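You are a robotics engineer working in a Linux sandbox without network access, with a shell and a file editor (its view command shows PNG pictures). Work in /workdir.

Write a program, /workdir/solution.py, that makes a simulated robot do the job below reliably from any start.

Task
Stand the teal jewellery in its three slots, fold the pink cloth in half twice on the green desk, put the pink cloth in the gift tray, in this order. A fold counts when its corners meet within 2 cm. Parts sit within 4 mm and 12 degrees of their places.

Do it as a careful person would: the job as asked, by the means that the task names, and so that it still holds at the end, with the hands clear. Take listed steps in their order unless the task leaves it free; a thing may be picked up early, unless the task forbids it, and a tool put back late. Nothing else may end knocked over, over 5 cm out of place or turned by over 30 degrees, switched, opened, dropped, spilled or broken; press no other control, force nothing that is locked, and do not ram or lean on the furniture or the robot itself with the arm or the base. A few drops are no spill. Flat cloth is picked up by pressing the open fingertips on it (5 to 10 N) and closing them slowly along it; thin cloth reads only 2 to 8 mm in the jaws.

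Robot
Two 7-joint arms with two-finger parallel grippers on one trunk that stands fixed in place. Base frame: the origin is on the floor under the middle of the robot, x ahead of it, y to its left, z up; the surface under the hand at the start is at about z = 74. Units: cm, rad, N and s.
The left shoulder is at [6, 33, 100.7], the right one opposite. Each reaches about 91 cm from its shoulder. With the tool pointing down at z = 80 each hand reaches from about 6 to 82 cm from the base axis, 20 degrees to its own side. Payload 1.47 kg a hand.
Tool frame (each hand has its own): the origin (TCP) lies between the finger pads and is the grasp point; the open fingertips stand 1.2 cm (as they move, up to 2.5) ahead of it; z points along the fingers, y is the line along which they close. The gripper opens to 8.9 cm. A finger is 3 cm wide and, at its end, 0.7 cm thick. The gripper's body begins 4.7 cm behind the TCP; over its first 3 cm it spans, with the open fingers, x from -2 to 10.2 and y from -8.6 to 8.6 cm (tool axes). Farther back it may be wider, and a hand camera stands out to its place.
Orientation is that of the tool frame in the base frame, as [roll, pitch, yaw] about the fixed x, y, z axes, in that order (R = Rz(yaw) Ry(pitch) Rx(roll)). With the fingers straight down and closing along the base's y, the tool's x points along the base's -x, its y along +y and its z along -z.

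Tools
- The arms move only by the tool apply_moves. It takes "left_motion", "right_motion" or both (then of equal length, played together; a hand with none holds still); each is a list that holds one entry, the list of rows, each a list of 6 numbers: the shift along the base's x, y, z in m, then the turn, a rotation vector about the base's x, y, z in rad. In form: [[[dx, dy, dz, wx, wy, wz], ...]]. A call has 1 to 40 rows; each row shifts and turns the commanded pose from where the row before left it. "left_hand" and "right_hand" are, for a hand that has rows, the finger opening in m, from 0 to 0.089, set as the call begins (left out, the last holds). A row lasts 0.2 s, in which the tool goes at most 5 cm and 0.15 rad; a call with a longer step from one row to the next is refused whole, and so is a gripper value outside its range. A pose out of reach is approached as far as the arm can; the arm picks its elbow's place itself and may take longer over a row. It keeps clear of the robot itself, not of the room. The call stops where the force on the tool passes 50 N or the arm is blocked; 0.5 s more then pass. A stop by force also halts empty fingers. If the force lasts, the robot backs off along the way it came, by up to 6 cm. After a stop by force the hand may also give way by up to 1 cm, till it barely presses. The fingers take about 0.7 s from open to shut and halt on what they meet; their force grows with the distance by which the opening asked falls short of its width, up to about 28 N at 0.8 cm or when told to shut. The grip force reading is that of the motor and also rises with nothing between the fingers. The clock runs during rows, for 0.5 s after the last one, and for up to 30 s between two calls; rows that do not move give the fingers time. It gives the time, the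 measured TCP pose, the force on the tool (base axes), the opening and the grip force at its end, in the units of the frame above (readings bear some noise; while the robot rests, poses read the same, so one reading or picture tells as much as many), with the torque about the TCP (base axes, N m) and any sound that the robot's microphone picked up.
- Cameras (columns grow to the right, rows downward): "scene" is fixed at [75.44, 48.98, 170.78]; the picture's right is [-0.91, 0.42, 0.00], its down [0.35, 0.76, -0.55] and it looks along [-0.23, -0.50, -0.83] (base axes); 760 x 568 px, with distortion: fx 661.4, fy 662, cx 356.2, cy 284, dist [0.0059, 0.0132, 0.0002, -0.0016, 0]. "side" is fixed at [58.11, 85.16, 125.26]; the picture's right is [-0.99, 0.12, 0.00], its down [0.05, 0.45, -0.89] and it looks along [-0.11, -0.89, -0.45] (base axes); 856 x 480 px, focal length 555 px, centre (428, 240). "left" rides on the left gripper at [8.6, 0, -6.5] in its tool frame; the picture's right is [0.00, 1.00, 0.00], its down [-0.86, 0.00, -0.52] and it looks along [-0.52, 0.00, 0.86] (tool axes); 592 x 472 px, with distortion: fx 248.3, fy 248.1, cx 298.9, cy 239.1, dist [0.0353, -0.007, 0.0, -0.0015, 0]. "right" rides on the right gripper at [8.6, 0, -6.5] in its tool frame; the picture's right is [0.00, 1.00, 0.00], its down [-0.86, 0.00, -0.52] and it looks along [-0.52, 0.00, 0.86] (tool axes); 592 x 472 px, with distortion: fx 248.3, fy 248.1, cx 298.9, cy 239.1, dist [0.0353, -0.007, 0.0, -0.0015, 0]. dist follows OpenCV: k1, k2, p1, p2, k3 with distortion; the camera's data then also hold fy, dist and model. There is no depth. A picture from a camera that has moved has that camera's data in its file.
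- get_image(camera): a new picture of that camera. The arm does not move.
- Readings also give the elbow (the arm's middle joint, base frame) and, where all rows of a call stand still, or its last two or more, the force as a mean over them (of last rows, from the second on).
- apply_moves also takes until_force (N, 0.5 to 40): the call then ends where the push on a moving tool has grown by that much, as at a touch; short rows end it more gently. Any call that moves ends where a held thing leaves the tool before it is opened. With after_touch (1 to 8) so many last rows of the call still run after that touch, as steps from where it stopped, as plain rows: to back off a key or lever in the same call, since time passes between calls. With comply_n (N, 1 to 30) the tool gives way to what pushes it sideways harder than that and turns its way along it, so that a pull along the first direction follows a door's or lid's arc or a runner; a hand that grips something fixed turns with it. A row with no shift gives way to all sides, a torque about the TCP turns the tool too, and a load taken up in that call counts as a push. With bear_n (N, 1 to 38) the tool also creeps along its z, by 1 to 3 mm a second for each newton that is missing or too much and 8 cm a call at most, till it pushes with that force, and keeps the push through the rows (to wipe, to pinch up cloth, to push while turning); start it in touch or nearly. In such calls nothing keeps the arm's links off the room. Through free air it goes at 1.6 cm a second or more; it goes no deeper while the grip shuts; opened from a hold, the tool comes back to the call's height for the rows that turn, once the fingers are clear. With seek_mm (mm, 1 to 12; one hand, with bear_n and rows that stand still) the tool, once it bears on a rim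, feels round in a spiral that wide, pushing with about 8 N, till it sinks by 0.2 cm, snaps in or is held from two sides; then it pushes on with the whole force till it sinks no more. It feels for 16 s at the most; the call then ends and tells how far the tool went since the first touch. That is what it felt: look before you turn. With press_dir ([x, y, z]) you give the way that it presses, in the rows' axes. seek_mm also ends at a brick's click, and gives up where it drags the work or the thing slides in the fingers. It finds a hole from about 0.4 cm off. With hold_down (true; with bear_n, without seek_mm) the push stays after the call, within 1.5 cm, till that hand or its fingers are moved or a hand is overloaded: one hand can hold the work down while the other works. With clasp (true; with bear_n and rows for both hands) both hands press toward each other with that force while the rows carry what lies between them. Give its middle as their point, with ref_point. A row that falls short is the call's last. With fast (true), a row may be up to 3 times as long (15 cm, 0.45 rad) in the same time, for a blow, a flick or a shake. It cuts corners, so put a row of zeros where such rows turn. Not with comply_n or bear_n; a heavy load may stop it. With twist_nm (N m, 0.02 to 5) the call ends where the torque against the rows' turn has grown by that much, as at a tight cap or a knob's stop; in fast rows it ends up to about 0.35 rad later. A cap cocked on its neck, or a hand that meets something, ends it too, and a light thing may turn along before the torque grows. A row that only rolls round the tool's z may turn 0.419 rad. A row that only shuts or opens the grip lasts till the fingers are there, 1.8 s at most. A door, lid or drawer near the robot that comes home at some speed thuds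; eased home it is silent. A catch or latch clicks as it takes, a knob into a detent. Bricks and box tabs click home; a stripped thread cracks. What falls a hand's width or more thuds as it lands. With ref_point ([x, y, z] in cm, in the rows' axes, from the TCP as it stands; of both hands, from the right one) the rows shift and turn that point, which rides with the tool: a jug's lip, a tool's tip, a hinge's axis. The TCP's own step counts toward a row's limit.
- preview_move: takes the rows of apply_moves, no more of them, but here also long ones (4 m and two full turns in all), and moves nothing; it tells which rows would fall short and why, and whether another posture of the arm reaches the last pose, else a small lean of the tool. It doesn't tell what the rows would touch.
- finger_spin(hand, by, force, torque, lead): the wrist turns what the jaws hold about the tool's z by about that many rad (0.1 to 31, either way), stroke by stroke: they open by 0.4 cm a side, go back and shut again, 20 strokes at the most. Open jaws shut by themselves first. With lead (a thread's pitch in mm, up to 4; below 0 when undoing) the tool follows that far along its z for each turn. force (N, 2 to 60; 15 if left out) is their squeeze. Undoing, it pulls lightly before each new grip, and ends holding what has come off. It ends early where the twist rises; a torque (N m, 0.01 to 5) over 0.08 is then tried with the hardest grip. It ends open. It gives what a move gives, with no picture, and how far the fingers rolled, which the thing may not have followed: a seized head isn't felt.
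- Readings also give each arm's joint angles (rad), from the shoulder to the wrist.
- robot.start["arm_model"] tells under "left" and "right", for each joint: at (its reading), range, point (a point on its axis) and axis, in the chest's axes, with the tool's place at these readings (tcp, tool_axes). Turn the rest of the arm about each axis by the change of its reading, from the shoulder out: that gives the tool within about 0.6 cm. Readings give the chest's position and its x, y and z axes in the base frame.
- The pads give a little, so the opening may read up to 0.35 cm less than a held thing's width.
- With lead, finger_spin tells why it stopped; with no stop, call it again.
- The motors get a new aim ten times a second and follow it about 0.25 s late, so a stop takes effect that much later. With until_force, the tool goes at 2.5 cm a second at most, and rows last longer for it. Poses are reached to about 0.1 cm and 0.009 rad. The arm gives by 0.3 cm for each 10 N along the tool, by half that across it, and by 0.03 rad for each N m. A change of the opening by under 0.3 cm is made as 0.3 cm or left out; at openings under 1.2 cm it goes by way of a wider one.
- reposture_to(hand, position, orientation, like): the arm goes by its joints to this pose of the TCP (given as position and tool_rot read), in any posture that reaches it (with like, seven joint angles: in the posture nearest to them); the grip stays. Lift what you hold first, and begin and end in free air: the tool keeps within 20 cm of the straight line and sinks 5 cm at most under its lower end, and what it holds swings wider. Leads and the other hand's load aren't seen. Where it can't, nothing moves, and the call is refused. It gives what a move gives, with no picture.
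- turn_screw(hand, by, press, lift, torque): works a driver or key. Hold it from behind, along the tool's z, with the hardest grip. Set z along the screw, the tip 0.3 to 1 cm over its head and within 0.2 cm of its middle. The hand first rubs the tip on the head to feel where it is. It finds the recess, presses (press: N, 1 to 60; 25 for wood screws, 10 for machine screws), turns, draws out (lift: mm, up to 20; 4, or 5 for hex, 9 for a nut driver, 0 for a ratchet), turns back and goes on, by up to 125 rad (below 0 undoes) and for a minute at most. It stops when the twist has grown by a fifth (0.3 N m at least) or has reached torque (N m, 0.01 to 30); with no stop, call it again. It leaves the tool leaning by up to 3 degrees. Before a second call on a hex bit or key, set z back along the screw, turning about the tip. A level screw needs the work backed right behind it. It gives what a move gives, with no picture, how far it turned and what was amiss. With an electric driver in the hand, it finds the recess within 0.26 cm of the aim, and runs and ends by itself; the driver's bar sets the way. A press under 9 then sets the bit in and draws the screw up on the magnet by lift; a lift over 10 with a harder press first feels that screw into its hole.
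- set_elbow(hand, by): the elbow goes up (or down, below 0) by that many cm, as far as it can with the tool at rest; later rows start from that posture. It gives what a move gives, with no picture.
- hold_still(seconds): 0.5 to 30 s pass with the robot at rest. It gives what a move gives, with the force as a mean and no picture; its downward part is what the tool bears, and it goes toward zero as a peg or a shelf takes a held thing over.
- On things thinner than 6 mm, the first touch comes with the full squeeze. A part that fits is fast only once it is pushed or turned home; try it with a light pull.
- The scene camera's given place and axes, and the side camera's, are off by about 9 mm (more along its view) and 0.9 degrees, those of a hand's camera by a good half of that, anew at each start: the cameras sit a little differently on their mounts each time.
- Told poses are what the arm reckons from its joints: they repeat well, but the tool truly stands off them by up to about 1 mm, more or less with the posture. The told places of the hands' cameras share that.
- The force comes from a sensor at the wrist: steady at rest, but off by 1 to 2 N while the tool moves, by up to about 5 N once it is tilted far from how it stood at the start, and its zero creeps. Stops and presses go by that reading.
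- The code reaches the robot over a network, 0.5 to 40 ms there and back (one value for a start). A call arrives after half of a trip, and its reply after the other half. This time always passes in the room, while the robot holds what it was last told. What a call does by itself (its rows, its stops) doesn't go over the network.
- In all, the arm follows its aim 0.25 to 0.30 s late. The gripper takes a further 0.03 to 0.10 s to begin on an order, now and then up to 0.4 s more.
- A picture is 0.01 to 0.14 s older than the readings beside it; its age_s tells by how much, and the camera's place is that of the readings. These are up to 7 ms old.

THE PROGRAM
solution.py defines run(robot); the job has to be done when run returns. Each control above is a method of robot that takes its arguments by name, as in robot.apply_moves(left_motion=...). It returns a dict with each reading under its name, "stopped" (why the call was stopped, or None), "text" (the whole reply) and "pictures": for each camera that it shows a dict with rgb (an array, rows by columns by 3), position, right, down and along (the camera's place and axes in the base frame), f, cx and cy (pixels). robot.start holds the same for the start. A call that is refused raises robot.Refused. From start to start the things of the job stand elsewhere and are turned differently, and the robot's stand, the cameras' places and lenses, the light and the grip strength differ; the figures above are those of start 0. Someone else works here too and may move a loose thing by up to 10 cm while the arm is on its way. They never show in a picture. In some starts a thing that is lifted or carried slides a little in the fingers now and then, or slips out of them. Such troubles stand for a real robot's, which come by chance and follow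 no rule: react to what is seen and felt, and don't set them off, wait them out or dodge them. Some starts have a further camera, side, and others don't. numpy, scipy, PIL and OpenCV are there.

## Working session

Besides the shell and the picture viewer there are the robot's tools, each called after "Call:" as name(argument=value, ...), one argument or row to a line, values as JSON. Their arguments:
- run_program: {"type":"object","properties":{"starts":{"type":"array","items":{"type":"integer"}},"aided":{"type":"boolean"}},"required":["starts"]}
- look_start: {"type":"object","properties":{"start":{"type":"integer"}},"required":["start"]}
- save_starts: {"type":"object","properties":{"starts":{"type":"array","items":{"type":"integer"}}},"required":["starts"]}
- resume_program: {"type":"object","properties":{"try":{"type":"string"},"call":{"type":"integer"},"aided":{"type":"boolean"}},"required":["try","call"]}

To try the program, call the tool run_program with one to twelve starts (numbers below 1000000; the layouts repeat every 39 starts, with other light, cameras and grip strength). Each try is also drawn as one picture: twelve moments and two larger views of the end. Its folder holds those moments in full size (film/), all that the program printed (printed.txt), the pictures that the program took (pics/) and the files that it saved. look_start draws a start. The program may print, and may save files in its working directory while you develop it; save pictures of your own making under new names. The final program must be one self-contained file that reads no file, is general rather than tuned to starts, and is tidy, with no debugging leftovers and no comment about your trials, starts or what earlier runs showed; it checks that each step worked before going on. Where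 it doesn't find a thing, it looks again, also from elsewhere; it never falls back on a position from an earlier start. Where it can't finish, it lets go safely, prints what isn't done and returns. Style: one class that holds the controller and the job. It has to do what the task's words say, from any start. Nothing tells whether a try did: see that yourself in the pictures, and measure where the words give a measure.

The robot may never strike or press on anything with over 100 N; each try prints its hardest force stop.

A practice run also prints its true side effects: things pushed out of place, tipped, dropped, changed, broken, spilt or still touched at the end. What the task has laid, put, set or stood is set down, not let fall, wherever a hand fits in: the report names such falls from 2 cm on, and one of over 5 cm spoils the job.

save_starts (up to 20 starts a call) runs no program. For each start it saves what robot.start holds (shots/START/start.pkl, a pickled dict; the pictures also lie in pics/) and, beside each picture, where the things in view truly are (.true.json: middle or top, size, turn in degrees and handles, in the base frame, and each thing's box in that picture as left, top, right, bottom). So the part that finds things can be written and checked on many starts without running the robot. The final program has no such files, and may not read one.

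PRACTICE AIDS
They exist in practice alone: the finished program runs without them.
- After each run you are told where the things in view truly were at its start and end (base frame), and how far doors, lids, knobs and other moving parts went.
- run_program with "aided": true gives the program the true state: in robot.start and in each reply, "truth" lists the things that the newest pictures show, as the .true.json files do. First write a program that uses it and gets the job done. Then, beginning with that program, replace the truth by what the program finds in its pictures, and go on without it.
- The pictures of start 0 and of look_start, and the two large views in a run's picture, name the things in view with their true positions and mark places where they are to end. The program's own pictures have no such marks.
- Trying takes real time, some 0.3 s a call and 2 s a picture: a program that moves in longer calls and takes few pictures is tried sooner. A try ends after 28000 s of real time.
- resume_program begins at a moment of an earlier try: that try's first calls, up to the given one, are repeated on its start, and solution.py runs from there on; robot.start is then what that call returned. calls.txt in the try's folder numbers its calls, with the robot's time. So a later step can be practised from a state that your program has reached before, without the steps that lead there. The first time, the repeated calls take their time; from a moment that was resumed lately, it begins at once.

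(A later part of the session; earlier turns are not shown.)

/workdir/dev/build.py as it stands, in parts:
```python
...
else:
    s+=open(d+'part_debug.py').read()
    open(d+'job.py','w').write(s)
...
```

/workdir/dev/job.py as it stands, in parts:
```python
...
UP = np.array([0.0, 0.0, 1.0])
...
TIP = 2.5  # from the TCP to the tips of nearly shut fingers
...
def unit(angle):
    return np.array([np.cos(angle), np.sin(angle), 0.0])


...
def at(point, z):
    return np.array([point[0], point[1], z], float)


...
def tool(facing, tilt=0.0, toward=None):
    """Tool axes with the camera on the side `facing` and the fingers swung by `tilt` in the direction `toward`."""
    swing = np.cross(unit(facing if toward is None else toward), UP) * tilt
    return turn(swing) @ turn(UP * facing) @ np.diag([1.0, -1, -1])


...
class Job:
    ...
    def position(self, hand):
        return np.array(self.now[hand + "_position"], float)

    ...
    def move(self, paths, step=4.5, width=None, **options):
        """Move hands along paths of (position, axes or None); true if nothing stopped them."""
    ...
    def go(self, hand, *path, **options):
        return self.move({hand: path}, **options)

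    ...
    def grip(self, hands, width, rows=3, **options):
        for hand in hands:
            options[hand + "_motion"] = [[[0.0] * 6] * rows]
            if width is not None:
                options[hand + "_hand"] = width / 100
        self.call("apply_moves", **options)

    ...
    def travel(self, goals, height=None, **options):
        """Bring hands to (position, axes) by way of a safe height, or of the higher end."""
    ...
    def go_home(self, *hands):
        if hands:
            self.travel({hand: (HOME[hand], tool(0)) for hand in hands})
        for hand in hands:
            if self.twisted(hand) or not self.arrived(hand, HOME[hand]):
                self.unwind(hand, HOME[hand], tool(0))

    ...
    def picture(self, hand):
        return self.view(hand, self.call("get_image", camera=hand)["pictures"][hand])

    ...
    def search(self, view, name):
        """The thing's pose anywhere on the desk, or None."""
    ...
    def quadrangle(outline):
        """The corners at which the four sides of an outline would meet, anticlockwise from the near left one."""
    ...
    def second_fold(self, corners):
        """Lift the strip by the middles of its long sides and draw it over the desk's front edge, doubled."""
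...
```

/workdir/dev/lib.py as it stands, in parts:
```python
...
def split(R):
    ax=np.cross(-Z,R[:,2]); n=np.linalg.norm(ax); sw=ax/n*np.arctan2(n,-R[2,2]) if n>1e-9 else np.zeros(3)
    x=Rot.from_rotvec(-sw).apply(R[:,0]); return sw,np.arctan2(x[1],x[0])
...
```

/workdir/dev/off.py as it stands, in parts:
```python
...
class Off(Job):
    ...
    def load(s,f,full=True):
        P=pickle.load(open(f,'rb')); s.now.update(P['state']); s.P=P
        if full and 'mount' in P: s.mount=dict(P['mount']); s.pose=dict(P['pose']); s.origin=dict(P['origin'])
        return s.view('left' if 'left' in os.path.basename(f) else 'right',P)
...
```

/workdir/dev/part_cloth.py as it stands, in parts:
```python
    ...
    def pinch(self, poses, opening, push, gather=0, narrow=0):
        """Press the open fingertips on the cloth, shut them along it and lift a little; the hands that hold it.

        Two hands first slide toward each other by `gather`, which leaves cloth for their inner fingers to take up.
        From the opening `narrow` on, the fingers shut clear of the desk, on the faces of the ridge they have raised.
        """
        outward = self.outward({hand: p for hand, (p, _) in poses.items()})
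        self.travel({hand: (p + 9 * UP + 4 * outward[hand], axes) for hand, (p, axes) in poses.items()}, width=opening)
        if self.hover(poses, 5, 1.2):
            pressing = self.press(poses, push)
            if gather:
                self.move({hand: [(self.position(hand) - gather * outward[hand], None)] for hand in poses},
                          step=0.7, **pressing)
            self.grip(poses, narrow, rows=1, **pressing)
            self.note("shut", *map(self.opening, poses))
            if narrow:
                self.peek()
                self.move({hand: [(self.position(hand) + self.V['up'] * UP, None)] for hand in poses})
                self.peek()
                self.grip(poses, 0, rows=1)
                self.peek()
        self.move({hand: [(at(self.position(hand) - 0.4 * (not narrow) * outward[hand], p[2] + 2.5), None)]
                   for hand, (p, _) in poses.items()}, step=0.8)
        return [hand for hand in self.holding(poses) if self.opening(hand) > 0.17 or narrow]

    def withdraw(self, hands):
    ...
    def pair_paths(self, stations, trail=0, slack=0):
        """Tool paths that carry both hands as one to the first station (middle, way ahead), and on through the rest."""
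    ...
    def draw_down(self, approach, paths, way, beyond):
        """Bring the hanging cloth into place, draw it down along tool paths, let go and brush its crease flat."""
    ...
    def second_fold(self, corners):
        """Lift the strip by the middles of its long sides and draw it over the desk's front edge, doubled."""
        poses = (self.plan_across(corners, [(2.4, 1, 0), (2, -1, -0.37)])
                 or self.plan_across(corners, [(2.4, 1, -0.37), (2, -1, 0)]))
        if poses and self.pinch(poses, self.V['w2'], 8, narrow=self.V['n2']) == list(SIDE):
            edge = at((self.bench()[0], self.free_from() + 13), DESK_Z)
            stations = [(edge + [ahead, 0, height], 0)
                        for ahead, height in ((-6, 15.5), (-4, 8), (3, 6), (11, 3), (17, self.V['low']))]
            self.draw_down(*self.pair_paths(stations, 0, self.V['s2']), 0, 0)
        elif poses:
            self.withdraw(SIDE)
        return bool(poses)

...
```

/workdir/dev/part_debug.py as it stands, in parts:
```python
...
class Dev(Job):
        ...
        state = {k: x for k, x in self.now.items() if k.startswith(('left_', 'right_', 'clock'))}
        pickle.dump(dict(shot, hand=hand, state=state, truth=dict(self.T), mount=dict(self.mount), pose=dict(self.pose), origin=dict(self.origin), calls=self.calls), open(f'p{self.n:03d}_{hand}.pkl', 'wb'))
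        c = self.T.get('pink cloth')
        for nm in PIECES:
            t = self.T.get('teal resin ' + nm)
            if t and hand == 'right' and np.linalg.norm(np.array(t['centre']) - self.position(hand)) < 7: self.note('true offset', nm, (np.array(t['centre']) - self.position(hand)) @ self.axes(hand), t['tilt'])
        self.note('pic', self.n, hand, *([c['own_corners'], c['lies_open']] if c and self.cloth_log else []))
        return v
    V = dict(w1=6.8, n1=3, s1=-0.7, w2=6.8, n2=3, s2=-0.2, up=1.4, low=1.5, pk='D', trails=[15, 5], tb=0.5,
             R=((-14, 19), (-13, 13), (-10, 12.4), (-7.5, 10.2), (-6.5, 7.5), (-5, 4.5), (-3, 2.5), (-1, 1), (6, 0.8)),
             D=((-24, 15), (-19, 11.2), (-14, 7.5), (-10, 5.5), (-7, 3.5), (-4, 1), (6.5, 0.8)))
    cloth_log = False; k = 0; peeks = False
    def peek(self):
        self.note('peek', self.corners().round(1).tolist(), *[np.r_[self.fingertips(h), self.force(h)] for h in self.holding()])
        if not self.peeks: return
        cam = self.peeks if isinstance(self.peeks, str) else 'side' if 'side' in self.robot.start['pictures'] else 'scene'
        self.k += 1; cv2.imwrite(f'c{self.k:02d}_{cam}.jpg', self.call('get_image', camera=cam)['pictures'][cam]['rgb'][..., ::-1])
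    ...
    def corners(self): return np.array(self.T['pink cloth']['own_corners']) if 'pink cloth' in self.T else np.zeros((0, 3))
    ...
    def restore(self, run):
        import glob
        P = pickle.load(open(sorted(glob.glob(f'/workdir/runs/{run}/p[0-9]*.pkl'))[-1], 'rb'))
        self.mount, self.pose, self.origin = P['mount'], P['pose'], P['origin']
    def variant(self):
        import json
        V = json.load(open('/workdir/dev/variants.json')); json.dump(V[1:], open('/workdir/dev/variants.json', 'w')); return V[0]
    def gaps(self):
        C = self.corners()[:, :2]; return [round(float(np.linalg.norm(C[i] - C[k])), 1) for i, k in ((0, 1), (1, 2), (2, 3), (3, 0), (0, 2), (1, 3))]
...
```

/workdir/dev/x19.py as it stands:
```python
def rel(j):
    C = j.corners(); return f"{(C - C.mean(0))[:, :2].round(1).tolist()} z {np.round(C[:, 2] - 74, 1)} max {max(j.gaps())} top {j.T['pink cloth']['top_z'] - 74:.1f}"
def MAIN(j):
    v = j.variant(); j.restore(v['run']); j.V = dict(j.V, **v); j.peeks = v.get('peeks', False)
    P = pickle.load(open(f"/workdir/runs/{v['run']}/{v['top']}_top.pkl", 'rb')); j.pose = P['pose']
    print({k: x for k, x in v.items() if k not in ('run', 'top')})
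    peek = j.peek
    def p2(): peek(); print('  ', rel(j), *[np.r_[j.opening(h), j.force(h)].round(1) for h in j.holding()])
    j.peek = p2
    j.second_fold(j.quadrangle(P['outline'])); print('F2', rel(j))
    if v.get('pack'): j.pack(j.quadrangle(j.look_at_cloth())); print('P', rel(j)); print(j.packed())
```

```bash
cd /workdir/dev && python3 - <<'E'
s=open('part_cloth.py').read()
old=s[s.index("            if narrow:\n                self.peek()"):s.index("        self.move({hand: [(at(self.position(hand) - 0.4")]
new='''            if narrow:
                self.peek()
                if self.V['up']:
                    self.move({hand: [(self.position(hand) + self.V['up'] * UP, None)] for hand in poses})
                    self.grip(poses, 0, rows=1)
                else:
                    self.grip(poses, None, **dict(pressing, bear_n=1))
                    self.grip(poses, 0, rows=1)
                self.peek()
'''
s=s.replace(old,new)
s=s.replace("self.draw_down(*self.pair_paths(stations, 0, self.V['s2']), 0, 0)","self.draw_down(*self.pair_paths(stations, self.V['t2'], self.V['s2']), 0, self.V['b2'])")
open('part_cloth.py','w').write(s)
s=open('part_debug.py').read()
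s=s.replace("V = dict(w1=6.8, n1=3, s1=-0.7, w2=6.8, n2=3, s2=-0.2, up=1.4,","V = dict(w1=7, n1=2.3, s1=-0.5, w2=7, n2=2.3, s2=-0.1, t2=0, b2=0, up=0.85,")
open('part_debug.py','w').write(s)
import json
B=dict(run='064_start221',top='c11')
json.dump([dict(B,up=0.85,peeks='left'),dict(B,up=0,peeks='left',b2=4),dict(B,up=0.85,b2=4,t2=0.2)],open('variants.json','w'))
E
python3 build.py dev x19.py; cat build.py | head -30
```

```text
#!/usr/bin/env python3
"""build.py final | dev [extra.py]"""
import sys,re
d='/workdir/dev/'
s=''.join(open(d+f'part_{p}.py').read() for p in('head','motion','vision','jewel','cloth','tail'))
if sys.argv[1]=='final':
    s=re.sub(r'^ *self\.(note|peek)\(.*\)\n','',s,flags=re.M)
    open(d+'job_final.py','w').write(s)
else:
    s+=open(d+'part_debug.py').read()
    open(d+'job.py','w').write(s)
    for f in sys.argv[2:]: s+='\n'+open(f).read()
open('/workdir/solution.py','w').write(s)
```

Call:
resume_program(
  try="064_start221",
  call=215,
  aided=true,
)

```text
start 221: the program ran to its end; ended at 495 s after 17 calls; force stops 0; side effects: none; picture: runs/086_start221/film.png
truly, at the start (base frame, cm): blue gift tray middle [49.5, -17.7, 75.4], turned -14.0 degrees; teal resin bangle middle [37.5, 26.7, 78.2], turned 100.0 degrees; teal resin ring middle [38.8, 19.4, 76.5], turned 100.0 degrees; teal resin pendant middle [39.7, 14.2, 76.7], turned 100.0 degrees; pink cloth middle [61.8, 19.8, 75.6], its own corners [[64.3, 10.0, 74.1], [56.7, 16.1, 74.1], [64.7, 31.3, 74.1], [68.5, 28.9, 74.1]], 27% lying open; green desk top [54.9, -6.2, 74.0], turned -90.0 degrees; gift tray top [48.6, -21.3, 74.4], turned -14.0 degrees; jewellery rest middle [38.4, 21.5, 75.0], turned -80.0 degrees; door lever middle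 [82.2, 56.2, 102.1], turned to -0.0 degrees (shut 0.0, open 40.0)
truly, at the end (base frame, cm): blue gift tray middle [49.5, -17.7, 75.4], turned -14.0 degrees; teal resin bangle middle [68.1, -18.7, 78.2], turned 70.0 degrees; teal resin ring middle [65.4, -26.0, 76.5], turned 70.0 degrees; teal resin pendant middle [63.5, -30.9, 76.7], turned 69.0 degrees; pink cloth middle [43.0, 11.0, 74.4], its own corners [[35.4, 17.5, 74.3], [36.7, 18.4, 74.7], [36.6, 18.3, 74.7], [35.5, 16.5, 74.1]], 27% lying open; green desk top [54.9, -6.2, 74.0], turned -90.0 degrees; gift tray top [48.6, -21.3, 74.4], turned -14.0 degrees; jewellery rest middle [66.1, -24.1, 75.0], turned -110.0 degrees
truly, parts that move: door lever turns from 0 (shut) to 40 (open) degrees: -0 at the start, -0 to -0 on the way, -0 at the end
{'up': 0.85, 'peeks': 'left'}
   [[-11.9, 0.4], [12.1, -0.0], [12.0, 0.1], [-12.2, -0.4]] z [0.1 0.1 0.1 0.1] max 24.3 top 2.9
   [[-11.5, 0.6], [11.5, -0.2], [11.2, -0.1], [-11.2, -0.2]] z [0.1 0.1 0.1 0.1] max 22.9 top 3.3 [ 0.3 -0.3 -0.8  0. ] [0.3 0.  1.1 0. ]
   [[0.1, 0.1], [0.4, 0.1], [0.1, 0.9], [-0.6, -1.2]] z [3.5 3.8 3.7 3.1] max 2.2 top 18.1 [ 0.3 -0.1 -2.4 -0.1] [ 0.3  0.1  2.5 -0.3]
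   [[-0.7, -0.0], [0.6, 0.7], [0.5, 0.6], [-0.5, -1.2]] z [0.2 0.6 0.6 0.1] max 2.2 top 4.3 [ 0.3 -1.2 -1.2  4.9] [ 0.3 -0.1  1.3  1.7]
F2 [[-0.6, -0.2], [0.7, 0.7], [0.6, 0.6], [-0.5, -1.2]] z [0.3 0.7 0.7 0.1] max 2.2 top 1.7
```

Call:
resume_program(
  try="064_start221",
  call=215,
  aided=true,
)

```text
start 221: the program ran to its end; ended at 499 s after 17 calls; force stops 0; side effects: none; picture: runs/087_start221/film.png
truly, at the start (base frame, cm): blue gift tray middle [49.5, -17.7, 75.4], turned -14.0 degrees; teal resin bangle middle [37.5, 26.7, 78.2], turned 100.0 degrees; teal resin ring middle [38.8, 19.4, 76.5], turned 100.0 degrees; teal resin pendant middle [39.7, 14.2, 76.7], turned 100.0 degrees; pink cloth middle [61.8, 19.8, 75.6], its own corners [[64.3, 10.0, 74.1], [56.7, 16.1, 74.1], [64.7, 31.3, 74.1], [68.5, 28.9, 74.1]], 27% lying open; green desk top [54.9, -6.2, 74.0], turned -90.0 degrees; gift tray top [48.6, -21.3, 74.4], turned -14.0 degrees; jewellery rest middle [38.4, 21.5, 75.0], turned -80.0 degrees; door lever middle [82.2, 56.2, 102.1], turned to -0.0 degrees (shut 0.0, open 40.0)
truly, at the end (base frame, cm): blue gift tray middle [49.5, -17.7, 75.4], turned -14.0 degrees; teal resin bangle middle [68.1, -18.7, 78.2], turned 70.0 degrees; teal resin ring middle [65.4, -26.0, 76.5], turned 70.0 degrees; teal resin pendant middle [63.5, -30.9, 76.7], turned 69.0 degrees; pink cloth middle [42.5, 10.9, 74.4], its own corners [[35.3, 17.6, 74.7], [35.6, 17.8, 74.7], [35.3, 17.5, 74.6], [34.5, 15.9, 74.4]], 27% lying open; green desk top [54.9, -6.2, 74.0], turned -90.0 degrees; gift tray top [48.6, -21.3, 74.4], turned -14.0 degrees; jewellery rest middle [66.1, -24.1, 75.0], turned -110.0 degrees
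truly, parts that move: door lever turns from 0 (shut) to 40 (open) degrees: -0 at the start, -0 to -0 on the way, -0 at the end
{'up': 0, 'peeks': 'left', 'b2': 4}
   [[-11.9, 0.4], [12.1, -0.0], [12.0, 0.1], [-12.2, -0.4]] z [0.1 0.1 0.1 0.1] max 24.3 top 2.9
   [[-11.7, 0.4], [11.8, 0.1], [11.8, 0.2], [-12.0, -0.6]] z [0.1 0.1 0.1 0.1] max 23.8 top 3.2 [ 1.   0.2 -0.1  2.6] [0.4 0.2 0.4 2.8]
   [[0.2, 0.4], [0.5, 0.2], [0.2, 0.7], [-0.8, -1.2]] z [3.5 3.6 3.4 2.6] max 2.1 top 18.4 [ 1.  -0.1 -0.2 -0.1] [ 0.4  0.1  0.5 -0.2]
   [[-0.4, 0.2], [0.6, 0.6], [0.4, 0.3], [-0.5, -1.2]] z [0.6 0.6 0.6 0.4] max 2.1 top 4.3 [ 0.4 -0.8 -0.3  1.7] [ 0.4 -0.2  0.5  0.3]
F2 [[0.1, 0.4], [0.4, 0.6], [0.1, 0.3], [-0.7, -1.3]] z [0.7 0.7 0.6 0.4] max 2.2 top 1.6
```

```bash
cd /workdir/dev && cat peeks.py; python3 peeks.py left 086_start221 087_start221; ls ../runs/086_start221 ../runs/086_start221/film; grep -v "peek" ../runs/086_start221/log.txt | cut -c1-90
```

```text
import cv2,glob,numpy as np,sys
rows=[]
for run in sys.argv[2:]:
    fs=sorted(glob.glob(f'/workdir/runs/{run}*/c*_{sys.argv[1]}.jpg'))[:6]
    ims=[cv2.resize(cv2.imread(f)[130:472,130:470],(320,320),interpolation=cv2.INTER_CUBIC) for f in fs]
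    while len(ims)<6: ims.append(ims[0]*0)
    rows.append(np.hstack(ims[:5]))
cv2.imwrite('/workdir/view/a.png',np.vstack(rows))
../runs/086_start221:
c01_left.jpg
c02_left.jpg
c03_left.jpg
c04_left.jpg
calls.txt
film
film.png
log.txt
pics
printed.txt
solution.py

../runs/086_start221/film:
00_465s.png
01_465s.png
02_465s.png
03_490s.png
04_490s.png
05_490s.png
06_490s.png
07_490s.png
08_490s.png
09_495s.png
10_495s.png
11_495s.png
    469.5 #1 apply l n16 [47.1  22.11 85.49] F [ 0.   0.2 -0.2] w 6.99 0.1 q [-0.27  0.02 
    469.5 #1 apply r n16 [46.61  4.52 85.87] F [-0.2  0.1  0.1] w 6.99 0.1 q [0.36 0.3  0.
    471.2 #2 apply l n5 [46.88 18.06 77.69] F [ 0.   0.  -0.2] w 6.99 0.0 q [-0.16  0.27  
    471.2 #2 apply r n5 [46.77  8.54 78.05] F [0.  0.2 0. ] w 6.99 0.1 q [0.45 0.54 0.31 2
    472.5 #3 apply l n4 [46.95 18.09 76.12] F [-0.1 -0.2  0.4] w 6.99 0.6 q [-0.15  0.32  
    472.5 #3 apply r n4 [46.74  8.55 76.55] F [-0.2  0.4  0.2] w 6.99 0.0 q [0.46 0.57 0.3
    473.7 #4 apply l n3 [47.12 18.05 76.02] F [-2.   0.2  8.9] w 7.12 2.9 q [-0.14  0.33  
    473.7 #4 apply r n3 [46.85  8.67 76.24] F [-1.3 -1.1  8.7] w 7.12 2.6 q [0.46 0.58 0.3
    476.2 #5 apply l n1 [47.23 17.95 76.72] F [-0.6 -0.2  8.9] w 2.24 0.0 q [-0.14  0.3   
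    476.2 #5 apply r n1 [46.94  8.72 76.88] F [-0.7  0.2  8.9] w 2.24 0.5 q [0.46 0.57 0.3
 476.2 #5 shut 2.24 2.24
    477.1 #7 apply l n1 [46.97 18.15 77.09] F [-0.4 -0.1 -0.3] w 2.24 0.0 q [-0.15  0.29  
    477.1 #7 apply r n1 [46.76  8.52 77.15] F [-0.1  0.2  0. ] w 2.2 0.0 q [0.46 0.56 0.3 
    478.0 #8 apply l n1 [46.98 18.13 77.11] F [-0.3 -0.8  0. ] w 0.32 25.8 q [-0.15  0.29 
    478.0 #8 apply r n1 [46.76  8.55 77.16] F [0.  1.1 0. ] w 0.29 26.2 q [0.46 0.56 0.3  
    479.2 #10 apply l n3 [46.98 18.1  78.97] F [-0.2 -0.9 -0.5] w 0.32 25.8 q [-0.17  0.23
    479.2 #10 apply r n3 [46.76  8.58 79.33] F [-0.2  0.9 -0.2] w 0.29 25.6 q [0.47 0.5  0
 479.2 #10 PINCH ['left', 'right'] 0.32 0.29
    484.3 #11 apply l n22 [23.92 15.76 91.75] F [-0.2 -2.4 -0.1] w 0.32 25.8 q [ 0.16 -0.8
    484.3 #11 apply r n22 [23.89  6.12 92.07] F [ 0.2  2.6 -0.2] w 0.29 26.1 q [ 0.64 -0.2
    489.7 #14 apply l n19 [46.97 15.65 77.87] F [-1.2 -1.2  4.9] w 0.32 26.1 q [-0.24  0.3
    489.7 #14 apply r n19 [46.95  6.   78.22] F [-0.1  1.3  1.7] w 0.29 25.7 q [0.47 0.49 
    492.1 #16 apply l n3 [46.99 15.62 77.97] F [-0.4 -0.4 -0.3] w 2.32 0.0 q [-0.24  0.32 
    492.1 #16 apply r n3 [46.9   6.01 78.14] F [-0.1  0.6  0.1] w 2.28 0.0 q [0.47 0.49 0.
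    494.7 #17 apply l n10 [46.84 21.77 89.72] F [-0.2 -0.3 -0.4] w 2.32 0.1 q [-0.39 -0.07
    494.7 #17 apply r n10 [46.87 -0.04 90.18] F [ 0.   0.5 -0.1] w 2.28 0.0 q [0.39 0.14 0
 494.7 #17 real 104.68
```

View /workdir/view/a.png

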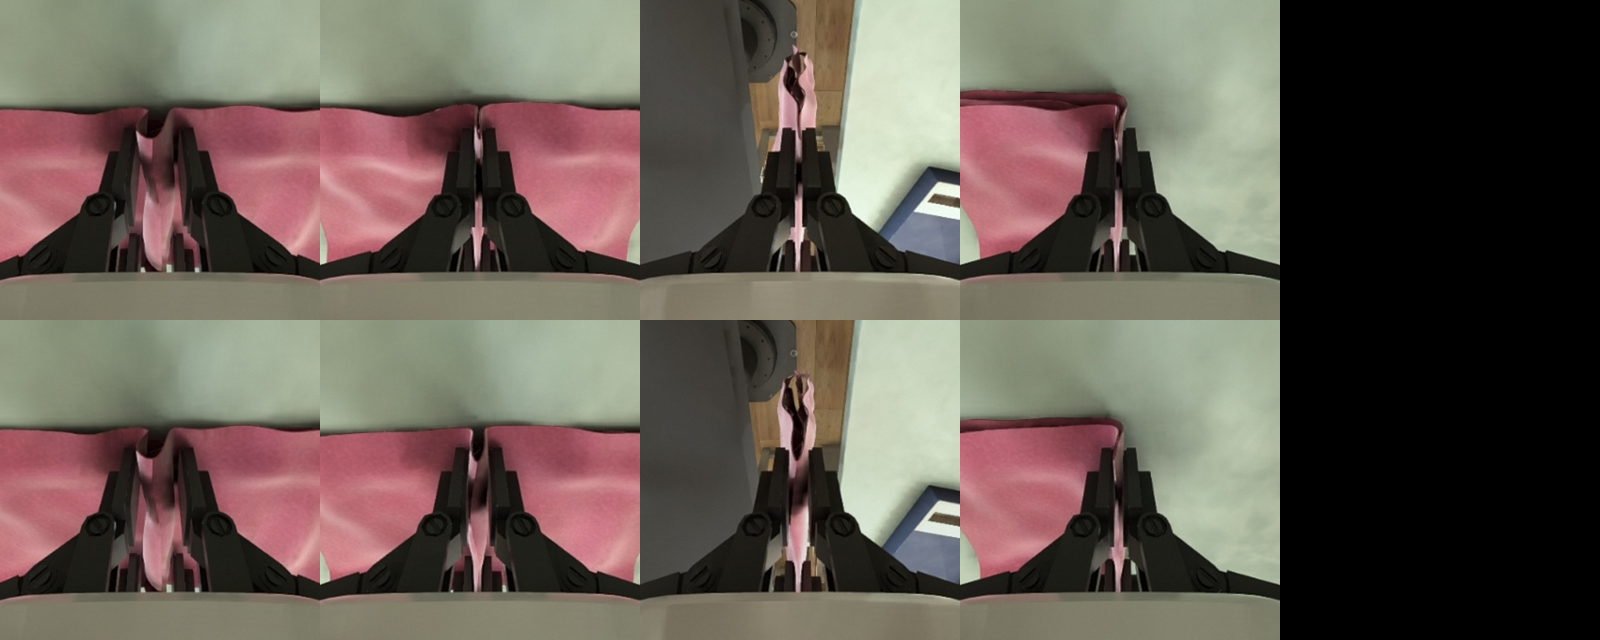

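```bash
cd /workdir && python3 - <<'E'
import glob,re,ast,numpy as np,collections
R=collections.defaultdict(list)
for f in sorted(glob.glob('runs/0[5-8]*/log.txt')):
    for l in open(f):
        w=l.split()
        if len(w)>5 and w[2]=='TOP' and w[4]!='None' and float(w[4])>0.95:
            m=re.search(r'(\[\[.*?\]\])',l)
            if not m: continue
            C=np.array(ast.literal_eval(m[1]))
            s=np.linalg.norm(np.roll(C,-1,0)-C,axis=1)
            if s.min()<28.2: continue
            up=np.sign(np.cross(C[1]-C[0],C[3]-C[0])[2])
            R[up].append(f"{f.split('/')[1][-3:]} z {np.round(C[:,2]-74,1)} s {s.round(1)} d {np.linalg.norm(C[0]-C[2]):.1f} {np.linalg.norm(C[1]-C[3]):.1f}")
for k in R:
    print(k); print('\n'.join(R[k][-22:]))
E
```

```text
-1.0
208 z [0.1 0.2 0.1 0.1] s [28.8 29.2 28.6 28.6] d 41.3 40.2
222 z [0.6 0.1 0.1 0.1] s [28.9 28.9 28.9 28.9] d 41.2 40.6
226 z [0.7 0.2 0.1 0.8] s [28.6 28.4 29.  28.9] d 41.0 40.2
226 z [0.5 0.2 0.1 0.1] s [29.2 29.1 29.5 29.6] d 41.7 41.3
226 z [0.5 0.2 0.1 0.1] s [28.2 29.2 29.4 29.4] d 40.9 41.2
227 z [0.1 0.1 0.1 0.1] s [29.  28.9 28.5 28.8] d 41.1 40.4
228 z [0.5 0.9 0.1 0.1] s [28.8 28.6 28.3 29.3] d 40.9 40.5
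230 z [0.1 0.1 0.1 0.1] s [28.5 29.5 28.7 29.4] d 41.4 40.8
247 z [0.1 0.5 0.1 0.1] s [28.7 29.5 28.8 28.4] d 41.5 40.0
248 z [0.3 0.1 0.1 0.1] s [28.8 28.4 28.8 29. ] d 41.2 40.1
259 z [0.1 0.1 0.1 0.2] s [29.1 29.3 28.2 28.5] d 40.5 41.0
261 z [0.1 0.1 0.1 0.1] s [28.8 28.5 28.9 29.4] d 41.4 40.4
261 z [0.1 0.1 0.1 0.1] s [29.  29.  28.8 29.3] d 41.5 40.7
272 z [0.1 0.3 0.1 0.1] s [28.8 28.4 28.5 29.1] d 41.4 39.7
312 z [0.1 0.5 0.1 0.1] s [29.1 28.6 28.3 28.6] d 40.7 40.3
317 z [0.7 0.1 0.1 0.1] s [28.4 29.5 28.6 28.4] d 40.4 40.9
329 z [0.1 0.3 0.1 0.1] s [29.2 29.  28.8 29.4] d 41.6 40.7
330 z [0.5 0.4 0.1 0.1] s [28.2 29.2 28.6 28.4] d 41.0 39.9
330 z [0.5 0.4 0.1 0.1] s [28.5 28.6 28.8 28.8] d 40.7 40.4
347 z [0.2 0.1 0.1 0.2] s [28.7 29.3 28.4 28.7] d 40.8 40.6
347 z [0.8 0.1 0.1 0.1] s [28.4 29.6 28.6 28.8] d 41.4 40.3
347 z [0.9 0.1 0.1 0.1] s [28.2 29.6 28.5 28.9] d 40.8 40.7
1.0
335 z [0.1 0.1 0.1 0.7] s [29.2 29.  29.  28.9] d 41.0 41.1
```

```bash
cd /workdir && python3 - <<'E'
import glob,pickle,numpy as np
out=[]
for f in sorted(glob.glob('runs/0[78]*/c*_top.pkl')):
    P=pickle.load(open(f,'rb'))
    C=P['corners']
    if len(C)<4: continue
    s=np.linalg.norm(np.roll(C,-1,0)-C,axis=1)
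    if s.min()>28.2:
        Q=pickle.load(open(glob.glob(f.rsplit('/',1)[0]+f"/p{P['pics'][0]:03d}_*.pkl")[0],'rb'))
        t=Q['truth']['pink cloth']; out.append((f[5:-8],P['pics'],round(t['top_z']-74,1),round(t['centre'][2]-74,1)))
print(out)
E
ls runs/084_start330/film runs/084_start330/pics | head -30 | tr '\n' ' '
```

```text
[('076_start247/c04', [31, 32], 1.0, 0.1), ('076_start248/c05', [38, 39], 1.1, 0.2), ('076_start259/c07', [37, 38], 0.9, 0.1), ('076_start261/c04', [31, 32], 0.9, 0.1), ('076_start261/c15', [62, 63], 0.8, 0.2), ('076_start272/c07', [37, 38], 1.1, 0.2), ('084_start312/c08', [30, 31], 1.0, 0.2), ('084_start317/c09', [29, 30], 1.3, 0.2), ('084_start321/c09', [29, 30], 1.0, 0.2), ('084_start329/c11', [33, 34], 0.8, 0.1), ('084_start330/c04', [19, 20], 0.7, 0.1), ('084_start330/c06', [23, 24], 0.7, 0.1), ('084_start335/c12', [35, 36], 0.7, 0.2), ('084_start347/c06', [23, 24], 0.7, 0.1), ('084_start347/c09', [29, 30], 0.8, 0.1), ('084_start347/c11', [33, 34], 0.9, 0.1)]
runs/084_start330/film: 00_0s.png 01_27s.png 02_46s.png 03_79s.png 04_104s.png 05_141s.png 06_167s.png 07_211s.png 08_271s.png 09_343s.png 10_403s.png 11_493s.png  runs/084_start330/pics: 000_left.json 000_left.png 000_right.json 000_right.png 000_scene.json 000_scene.png 000_side.json 000_side.png 002_left.json 002_left.png 005_right.json 005_right.png 007_left.json 007_left.png 008_right.json 
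```

```bash
cd /workdir && python3 - <<'E'
import glob,pickle,numpy as np,cv2
ims=[]
for name in ('076_start247/c04','076_start259/c07','076_start261/c04','084_start329/c11','084_start330/c04','084_start347/c06'):
    P=pickle.load(open(f'runs/{name}_top.pkl','rb')); C=P['corners']
    Q=pickle.load(open(glob.glob('runs/'+name.split('/')[0]+f"/p{P['pics'][0]:03d}_*.pkl")[0],'rb'))
    R=np.array([Q['right'],Q['down'],Q['along']]); X=(C-Q['position'])@R.T
    uv=X[:,:2]/X[:,2:]*Q['f']+[Q['cx'],Q['cy']]
    H=cv2.getPerspectiveTransform(np.float32(uv),np.float32([(40,40),(440,40),(440,440),(40,440)]))
    im=cv2.warpPerspective(Q['rgb'],H,(480,480),flags=cv2.INTER_CUBIC).astype(np.float32)
    g=im[...,1]; m=np.median(g[100:380,100:380]); ims.append(np.clip(128+(g/m-1)*400,0,255))
cv2.imwrite('view/a.png',np.vstack([np.hstack(ims[:3]),np.hstack(ims[3:])]))
E
```

```text
[ WARN:0@0.092] global loadsave.cpp:1063 imwrite_ Unsupported depth image for selected encoder is fallbacked to CV_8U.
```

View /workdir/view/a.png

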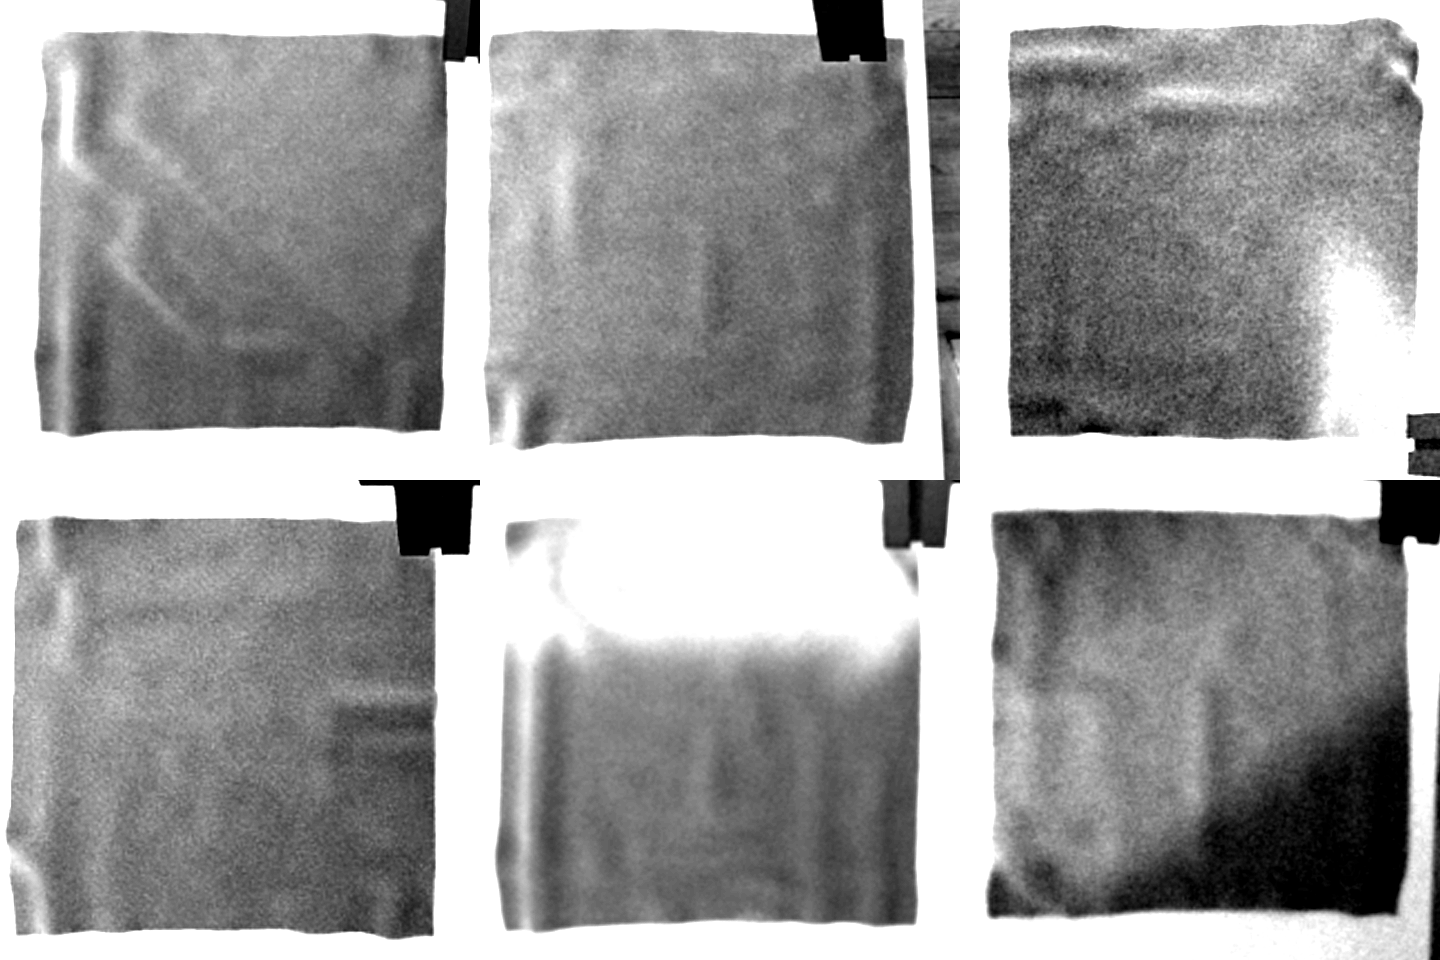

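```bash
cd /workdir/dev && cat > x21.py <<'E'
def rel(j, ref=None):
    j.picture('left'); C = j.corners(); ref = C.mean(0) if ref is None else ref
    return f"{(C - ref)[:, :2].round(1).tolist()} z {np.round(C[:, 2] - 74, 1)} max {max(j.gaps())} top {j.T['pink cloth']['top_z'] - 74:.1f}"
def pat(j, way, along, depth, ref, facing):
    C = j.corners(); p = way * (C @ way).min() + along * ((C @ along).min() + 1.2) - 0.75 * way
    R = tool(facing); tcp = at(p, 74 + TIP)
    j.travel({'left': (tcp - 1.5 * way + 4 * UP, R)}, width=0)
    j.go('left', (tcp - 1.5 * way + 0.6 * UP, R)); j.go('left', (tcp - 1.5 * way - 0.5 * UP, R), step=0.3, until_force=2)
    z = j.position('left')[2]
    j.go('left', (at(tcp + depth * way, z), None), step=0.5, bear_n=1.5, press_dir=[0, 0, -1]); print('  in ', rel(j, ref))
    j.go('left', (at(tcp - 1 * way, z + 0.2), None), (at(tcp - 1 * way, z + 4), None), step=2); print('pat', way[:2], depth, rel(j, ref))
def MAIN(j):
    v = j.variant(); j.restore(v['run']); j.V = dict(j.V, **v); j.peeks = v.get('peeks', False)
    P = pickle.load(open(f"/workdir/runs/{v['run']}/{v['top']}_top.pkl", 'rb')); j.pose = P['pose']
    j.second_fold(j.quadrangle(P['outline'])); print('F2', rel(j)); ref = j.corners().mean(0)
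    j.go_home('right')
    X, Y = unit(0), unit(-np.pi / 2)
    pat(j, X, Y, 1.3, ref, np.pi / 2); pat(j, Y, X, 1.3, ref, 0); pat(j, X, Y, 2.2, ref, np.pi / 2); pat(j, Y, X, 2.2, ref, 0)
E
python3 - <<'E'
import json
B=dict(run='064_start221',top='c11')
json.dump([dict(B,up=0.85,b2=4,t2=0.35)],open('/workdir/dev/variants.json','w'))
E
python3 build.py dev x21.py
```

```text
(no output)
```

Call:
resume_program(
  try="064_start221",
  call=215,
  aided=true,
)

```text
start 221: the program ran to its end; ended at 531 s after 43 calls; force stops 2, the hardest at 50 N; side effects: none; picture: runs/088_start221/film.png
truly, at the start (base frame, cm): blue gift tray middle [49.5, -17.7, 75.4], turned -14.0 degrees; teal resin bangle middle [37.5, 26.7, 78.2], turned 100.0 degrees; teal resin ring middle [38.8, 19.4, 76.5], turned 100.0 degrees; teal resin pendant middle [39.7, 14.2, 76.7], turned 100.0 degrees; pink cloth middle [61.8, 19.8, 75.6], its own corners [[64.3, 10.0, 74.1], [56.7, 16.1, 74.1], [64.7, 31.3, 74.1], [68.5, 28.9, 74.1]], 27% lying open; green desk top [54.9, -6.2, 74.0], turned -90.0 degrees; gift tray top [48.6, -21.3, 74.4], turned -14.0 degrees; jewellery rest middle [38.4, 21.5, 75.0], turned -80.0 degrees; door lever middle [82.2, 56.2, 102.1], turned to -0.0 degrees (shut 0.0, open 40.0)
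truly, at the end (base frame, cm): blue gift tray middle [49.5, -17.7, 75.4], turned -14.0 degrees; teal resin bangle middle [68.1, -18.7, 78.2], turned 70.0 degrees; teal resin ring middle [65.4, -26.0, 76.5], turned 70.0 degrees; teal resin pendant middle [63.5, -30.9, 76.7], turned 69.0 degrees; pink cloth middle [42.8, 10.0, 74.4], its own corners [[35.2, 16.0, 74.2], [35.8, 16.1, 74.1], [35.6, 16.1, 74.2], [33.8, 13.6, 74.1]], 26% lying open; green desk top [54.9, -6.2, 74.0], turned -90.0 degrees; gift tray top [48.6, -21.3, 74.4], turned -14.0 degrees
truly, parts that move: door lever turns from 0 (shut) to 40 (open) degrees: -0 at the start, -0 to -0 on the way, -0 at the end
F2 [[0.2, 0.4], [0.7, 0.7], [0.6, 0.8], [-1.5, -1.8]] z [0.4 0.2 0.4 0.1] max 3.3 top 2.5
  in  [[0.2, 0.4], [0.7, 0.7], [0.6, 0.8], [-1.5, -1.8]] z [0.4 0.2 0.4 0.1] max 3.3 top 2.5
pat [1. 0.] 1.3 [[0.2, 0.4], [0.7, 0.7], [0.6, 0.8], [-1.5, -1.8]] z [0.4 0.2 0.4 0.1] max 3.3 top 2.5
  in  [[0.2, -0.6], [0.8, -0.7], [0.6, -0.6], [-1.4, -2.6]] z [0.5 0.3 0.4 0.1] max 2.9 top 2.5
pat [ 0. -1.] 1.3 [[0.2, -0.2], [0.7, -0.1], [0.5, -0.1], [-1.4, -2.5]] z [0.2 0.1 0.2 0.1] max 3.2 top 2.5
  in  [[0.2, -0.2], [0.7, -0.1], [0.5, -0.1], [-1.4, -2.5]] z [0.2 0.1 0.2 0.1] max 3.2 top 2.5
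pat [1. 0.] 2.2 [[0.2, -0.2], [0.7, -0.1], [0.5, -0.1], [-1.4, -2.5]] z [0.2 0.1 0.2 0.1] max 3.2 top 2.5
  in  [[0.1, -2.6], [0.7, -2.4], [0.5, -2.4], [-1.3, -4.4]] z [0.3 0.1 0.2 0.5] max 2.8 top 2.5
pat [ 0. -1.] 2.2 [[-0.1, -1.7], [0.5, -1.6], [0.3, -1.6], [-1.5, -4.1]] z [0.2 0.1 0.2 0.1] max 3.2 top 2.5
```

```bash
cd /workdir && grep -B1 -A1 "force\|block" runs/088_start221/log.txt | cut -c1-200 | head; python3 - <<'E'
import cv2,glob,numpy as np
fs=sorted(glob.glob('runs/088_start221/p0*_left.jpg')); print(fs)
ims=[cv2.resize(cv2.imread(f),None,fx=1.3,fy=1.3) for f in (fs[0],fs[2],fs[4],fs[8])]
cv2.imwrite('view/a.png',np.vstack([np.hstack(ims[:2]),np.hstack(ims[2:])]))
E
```

```text
    501.3 #17 apply l n1 [31.6  17.33 77.11] F [-0.5 -0.2 -0.1] w 0.0 20.5 q [-0.16 -0.14  0.76  2.85  0.24  0.41  1.94] 
    502.6 #18 apply l n4 [31.58 17.32 76.46] F [-0.7 -0.2  1.9] w 0.0 20.0 q [-0.17 -0.11  0.77  2.85  0.22  0.37  1.97] stopped in row 4 (left hand): the force on the tool changed by as much
    503.7 #19 apply l n6 [32.23 17.28 76.48] F [-0.1 -0.4 -0.2] w 0.0 20.6 q [-0.19 -0.09  0.77  2.84  0.18  0.37  1.98] stopped in row 3 (left hand): the force on the tool passed its limit a
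 503.7 #20 pic 2 left
--
    509.2 #24 apply l n1 [35.03 20.74 77.16] F [-0.4 -0.1 -0.3] w 0.0 20.3 q [ 0.02 -0.07  0.39  2.8   0.06  0.41  0.36] 
    510.6 #25 apply l n4 [35.07 20.71 76.46] F [-0.6 -0.1 -0.2] w 0.0 20.1 q [ 0.02 -0.04  0.39  2.8   0.04  0.37  0.36] stopped in row 4 (left hand): the force on the tool changed by as much
    512.4 #26 apply l n6 [34.89 17.94 76.46] F [-0.4  0.  -0.2] w 0.0 20.6 q [ 0.05 -0.01  0.43  2.77  0.01  0.38  0.47] 
--
    518.1 #31 apply l n1 [31.72 16.34 77.13] F [ 0.1 -0.1  0.4] w 0.0 20.0 q [-0.15 -0.12  0.77  2.83  0.21  0.41  2.  ] 
['runs/088_start221/p001_left.jpg', 'runs/088_start221/p002_left.jpg', 'runs/088_start221/p003_left.jpg', 'runs/088_start221/p004_left.jpg', 'runs/088_start221/p005_left.jpg', 'runs/088_start221/p006_left.jpg', 'runs/088_start221/p007_left.jpg', 'runs/088_start221/p008_left.jpg', 'runs/088_start221/p009_left.jpg']
```

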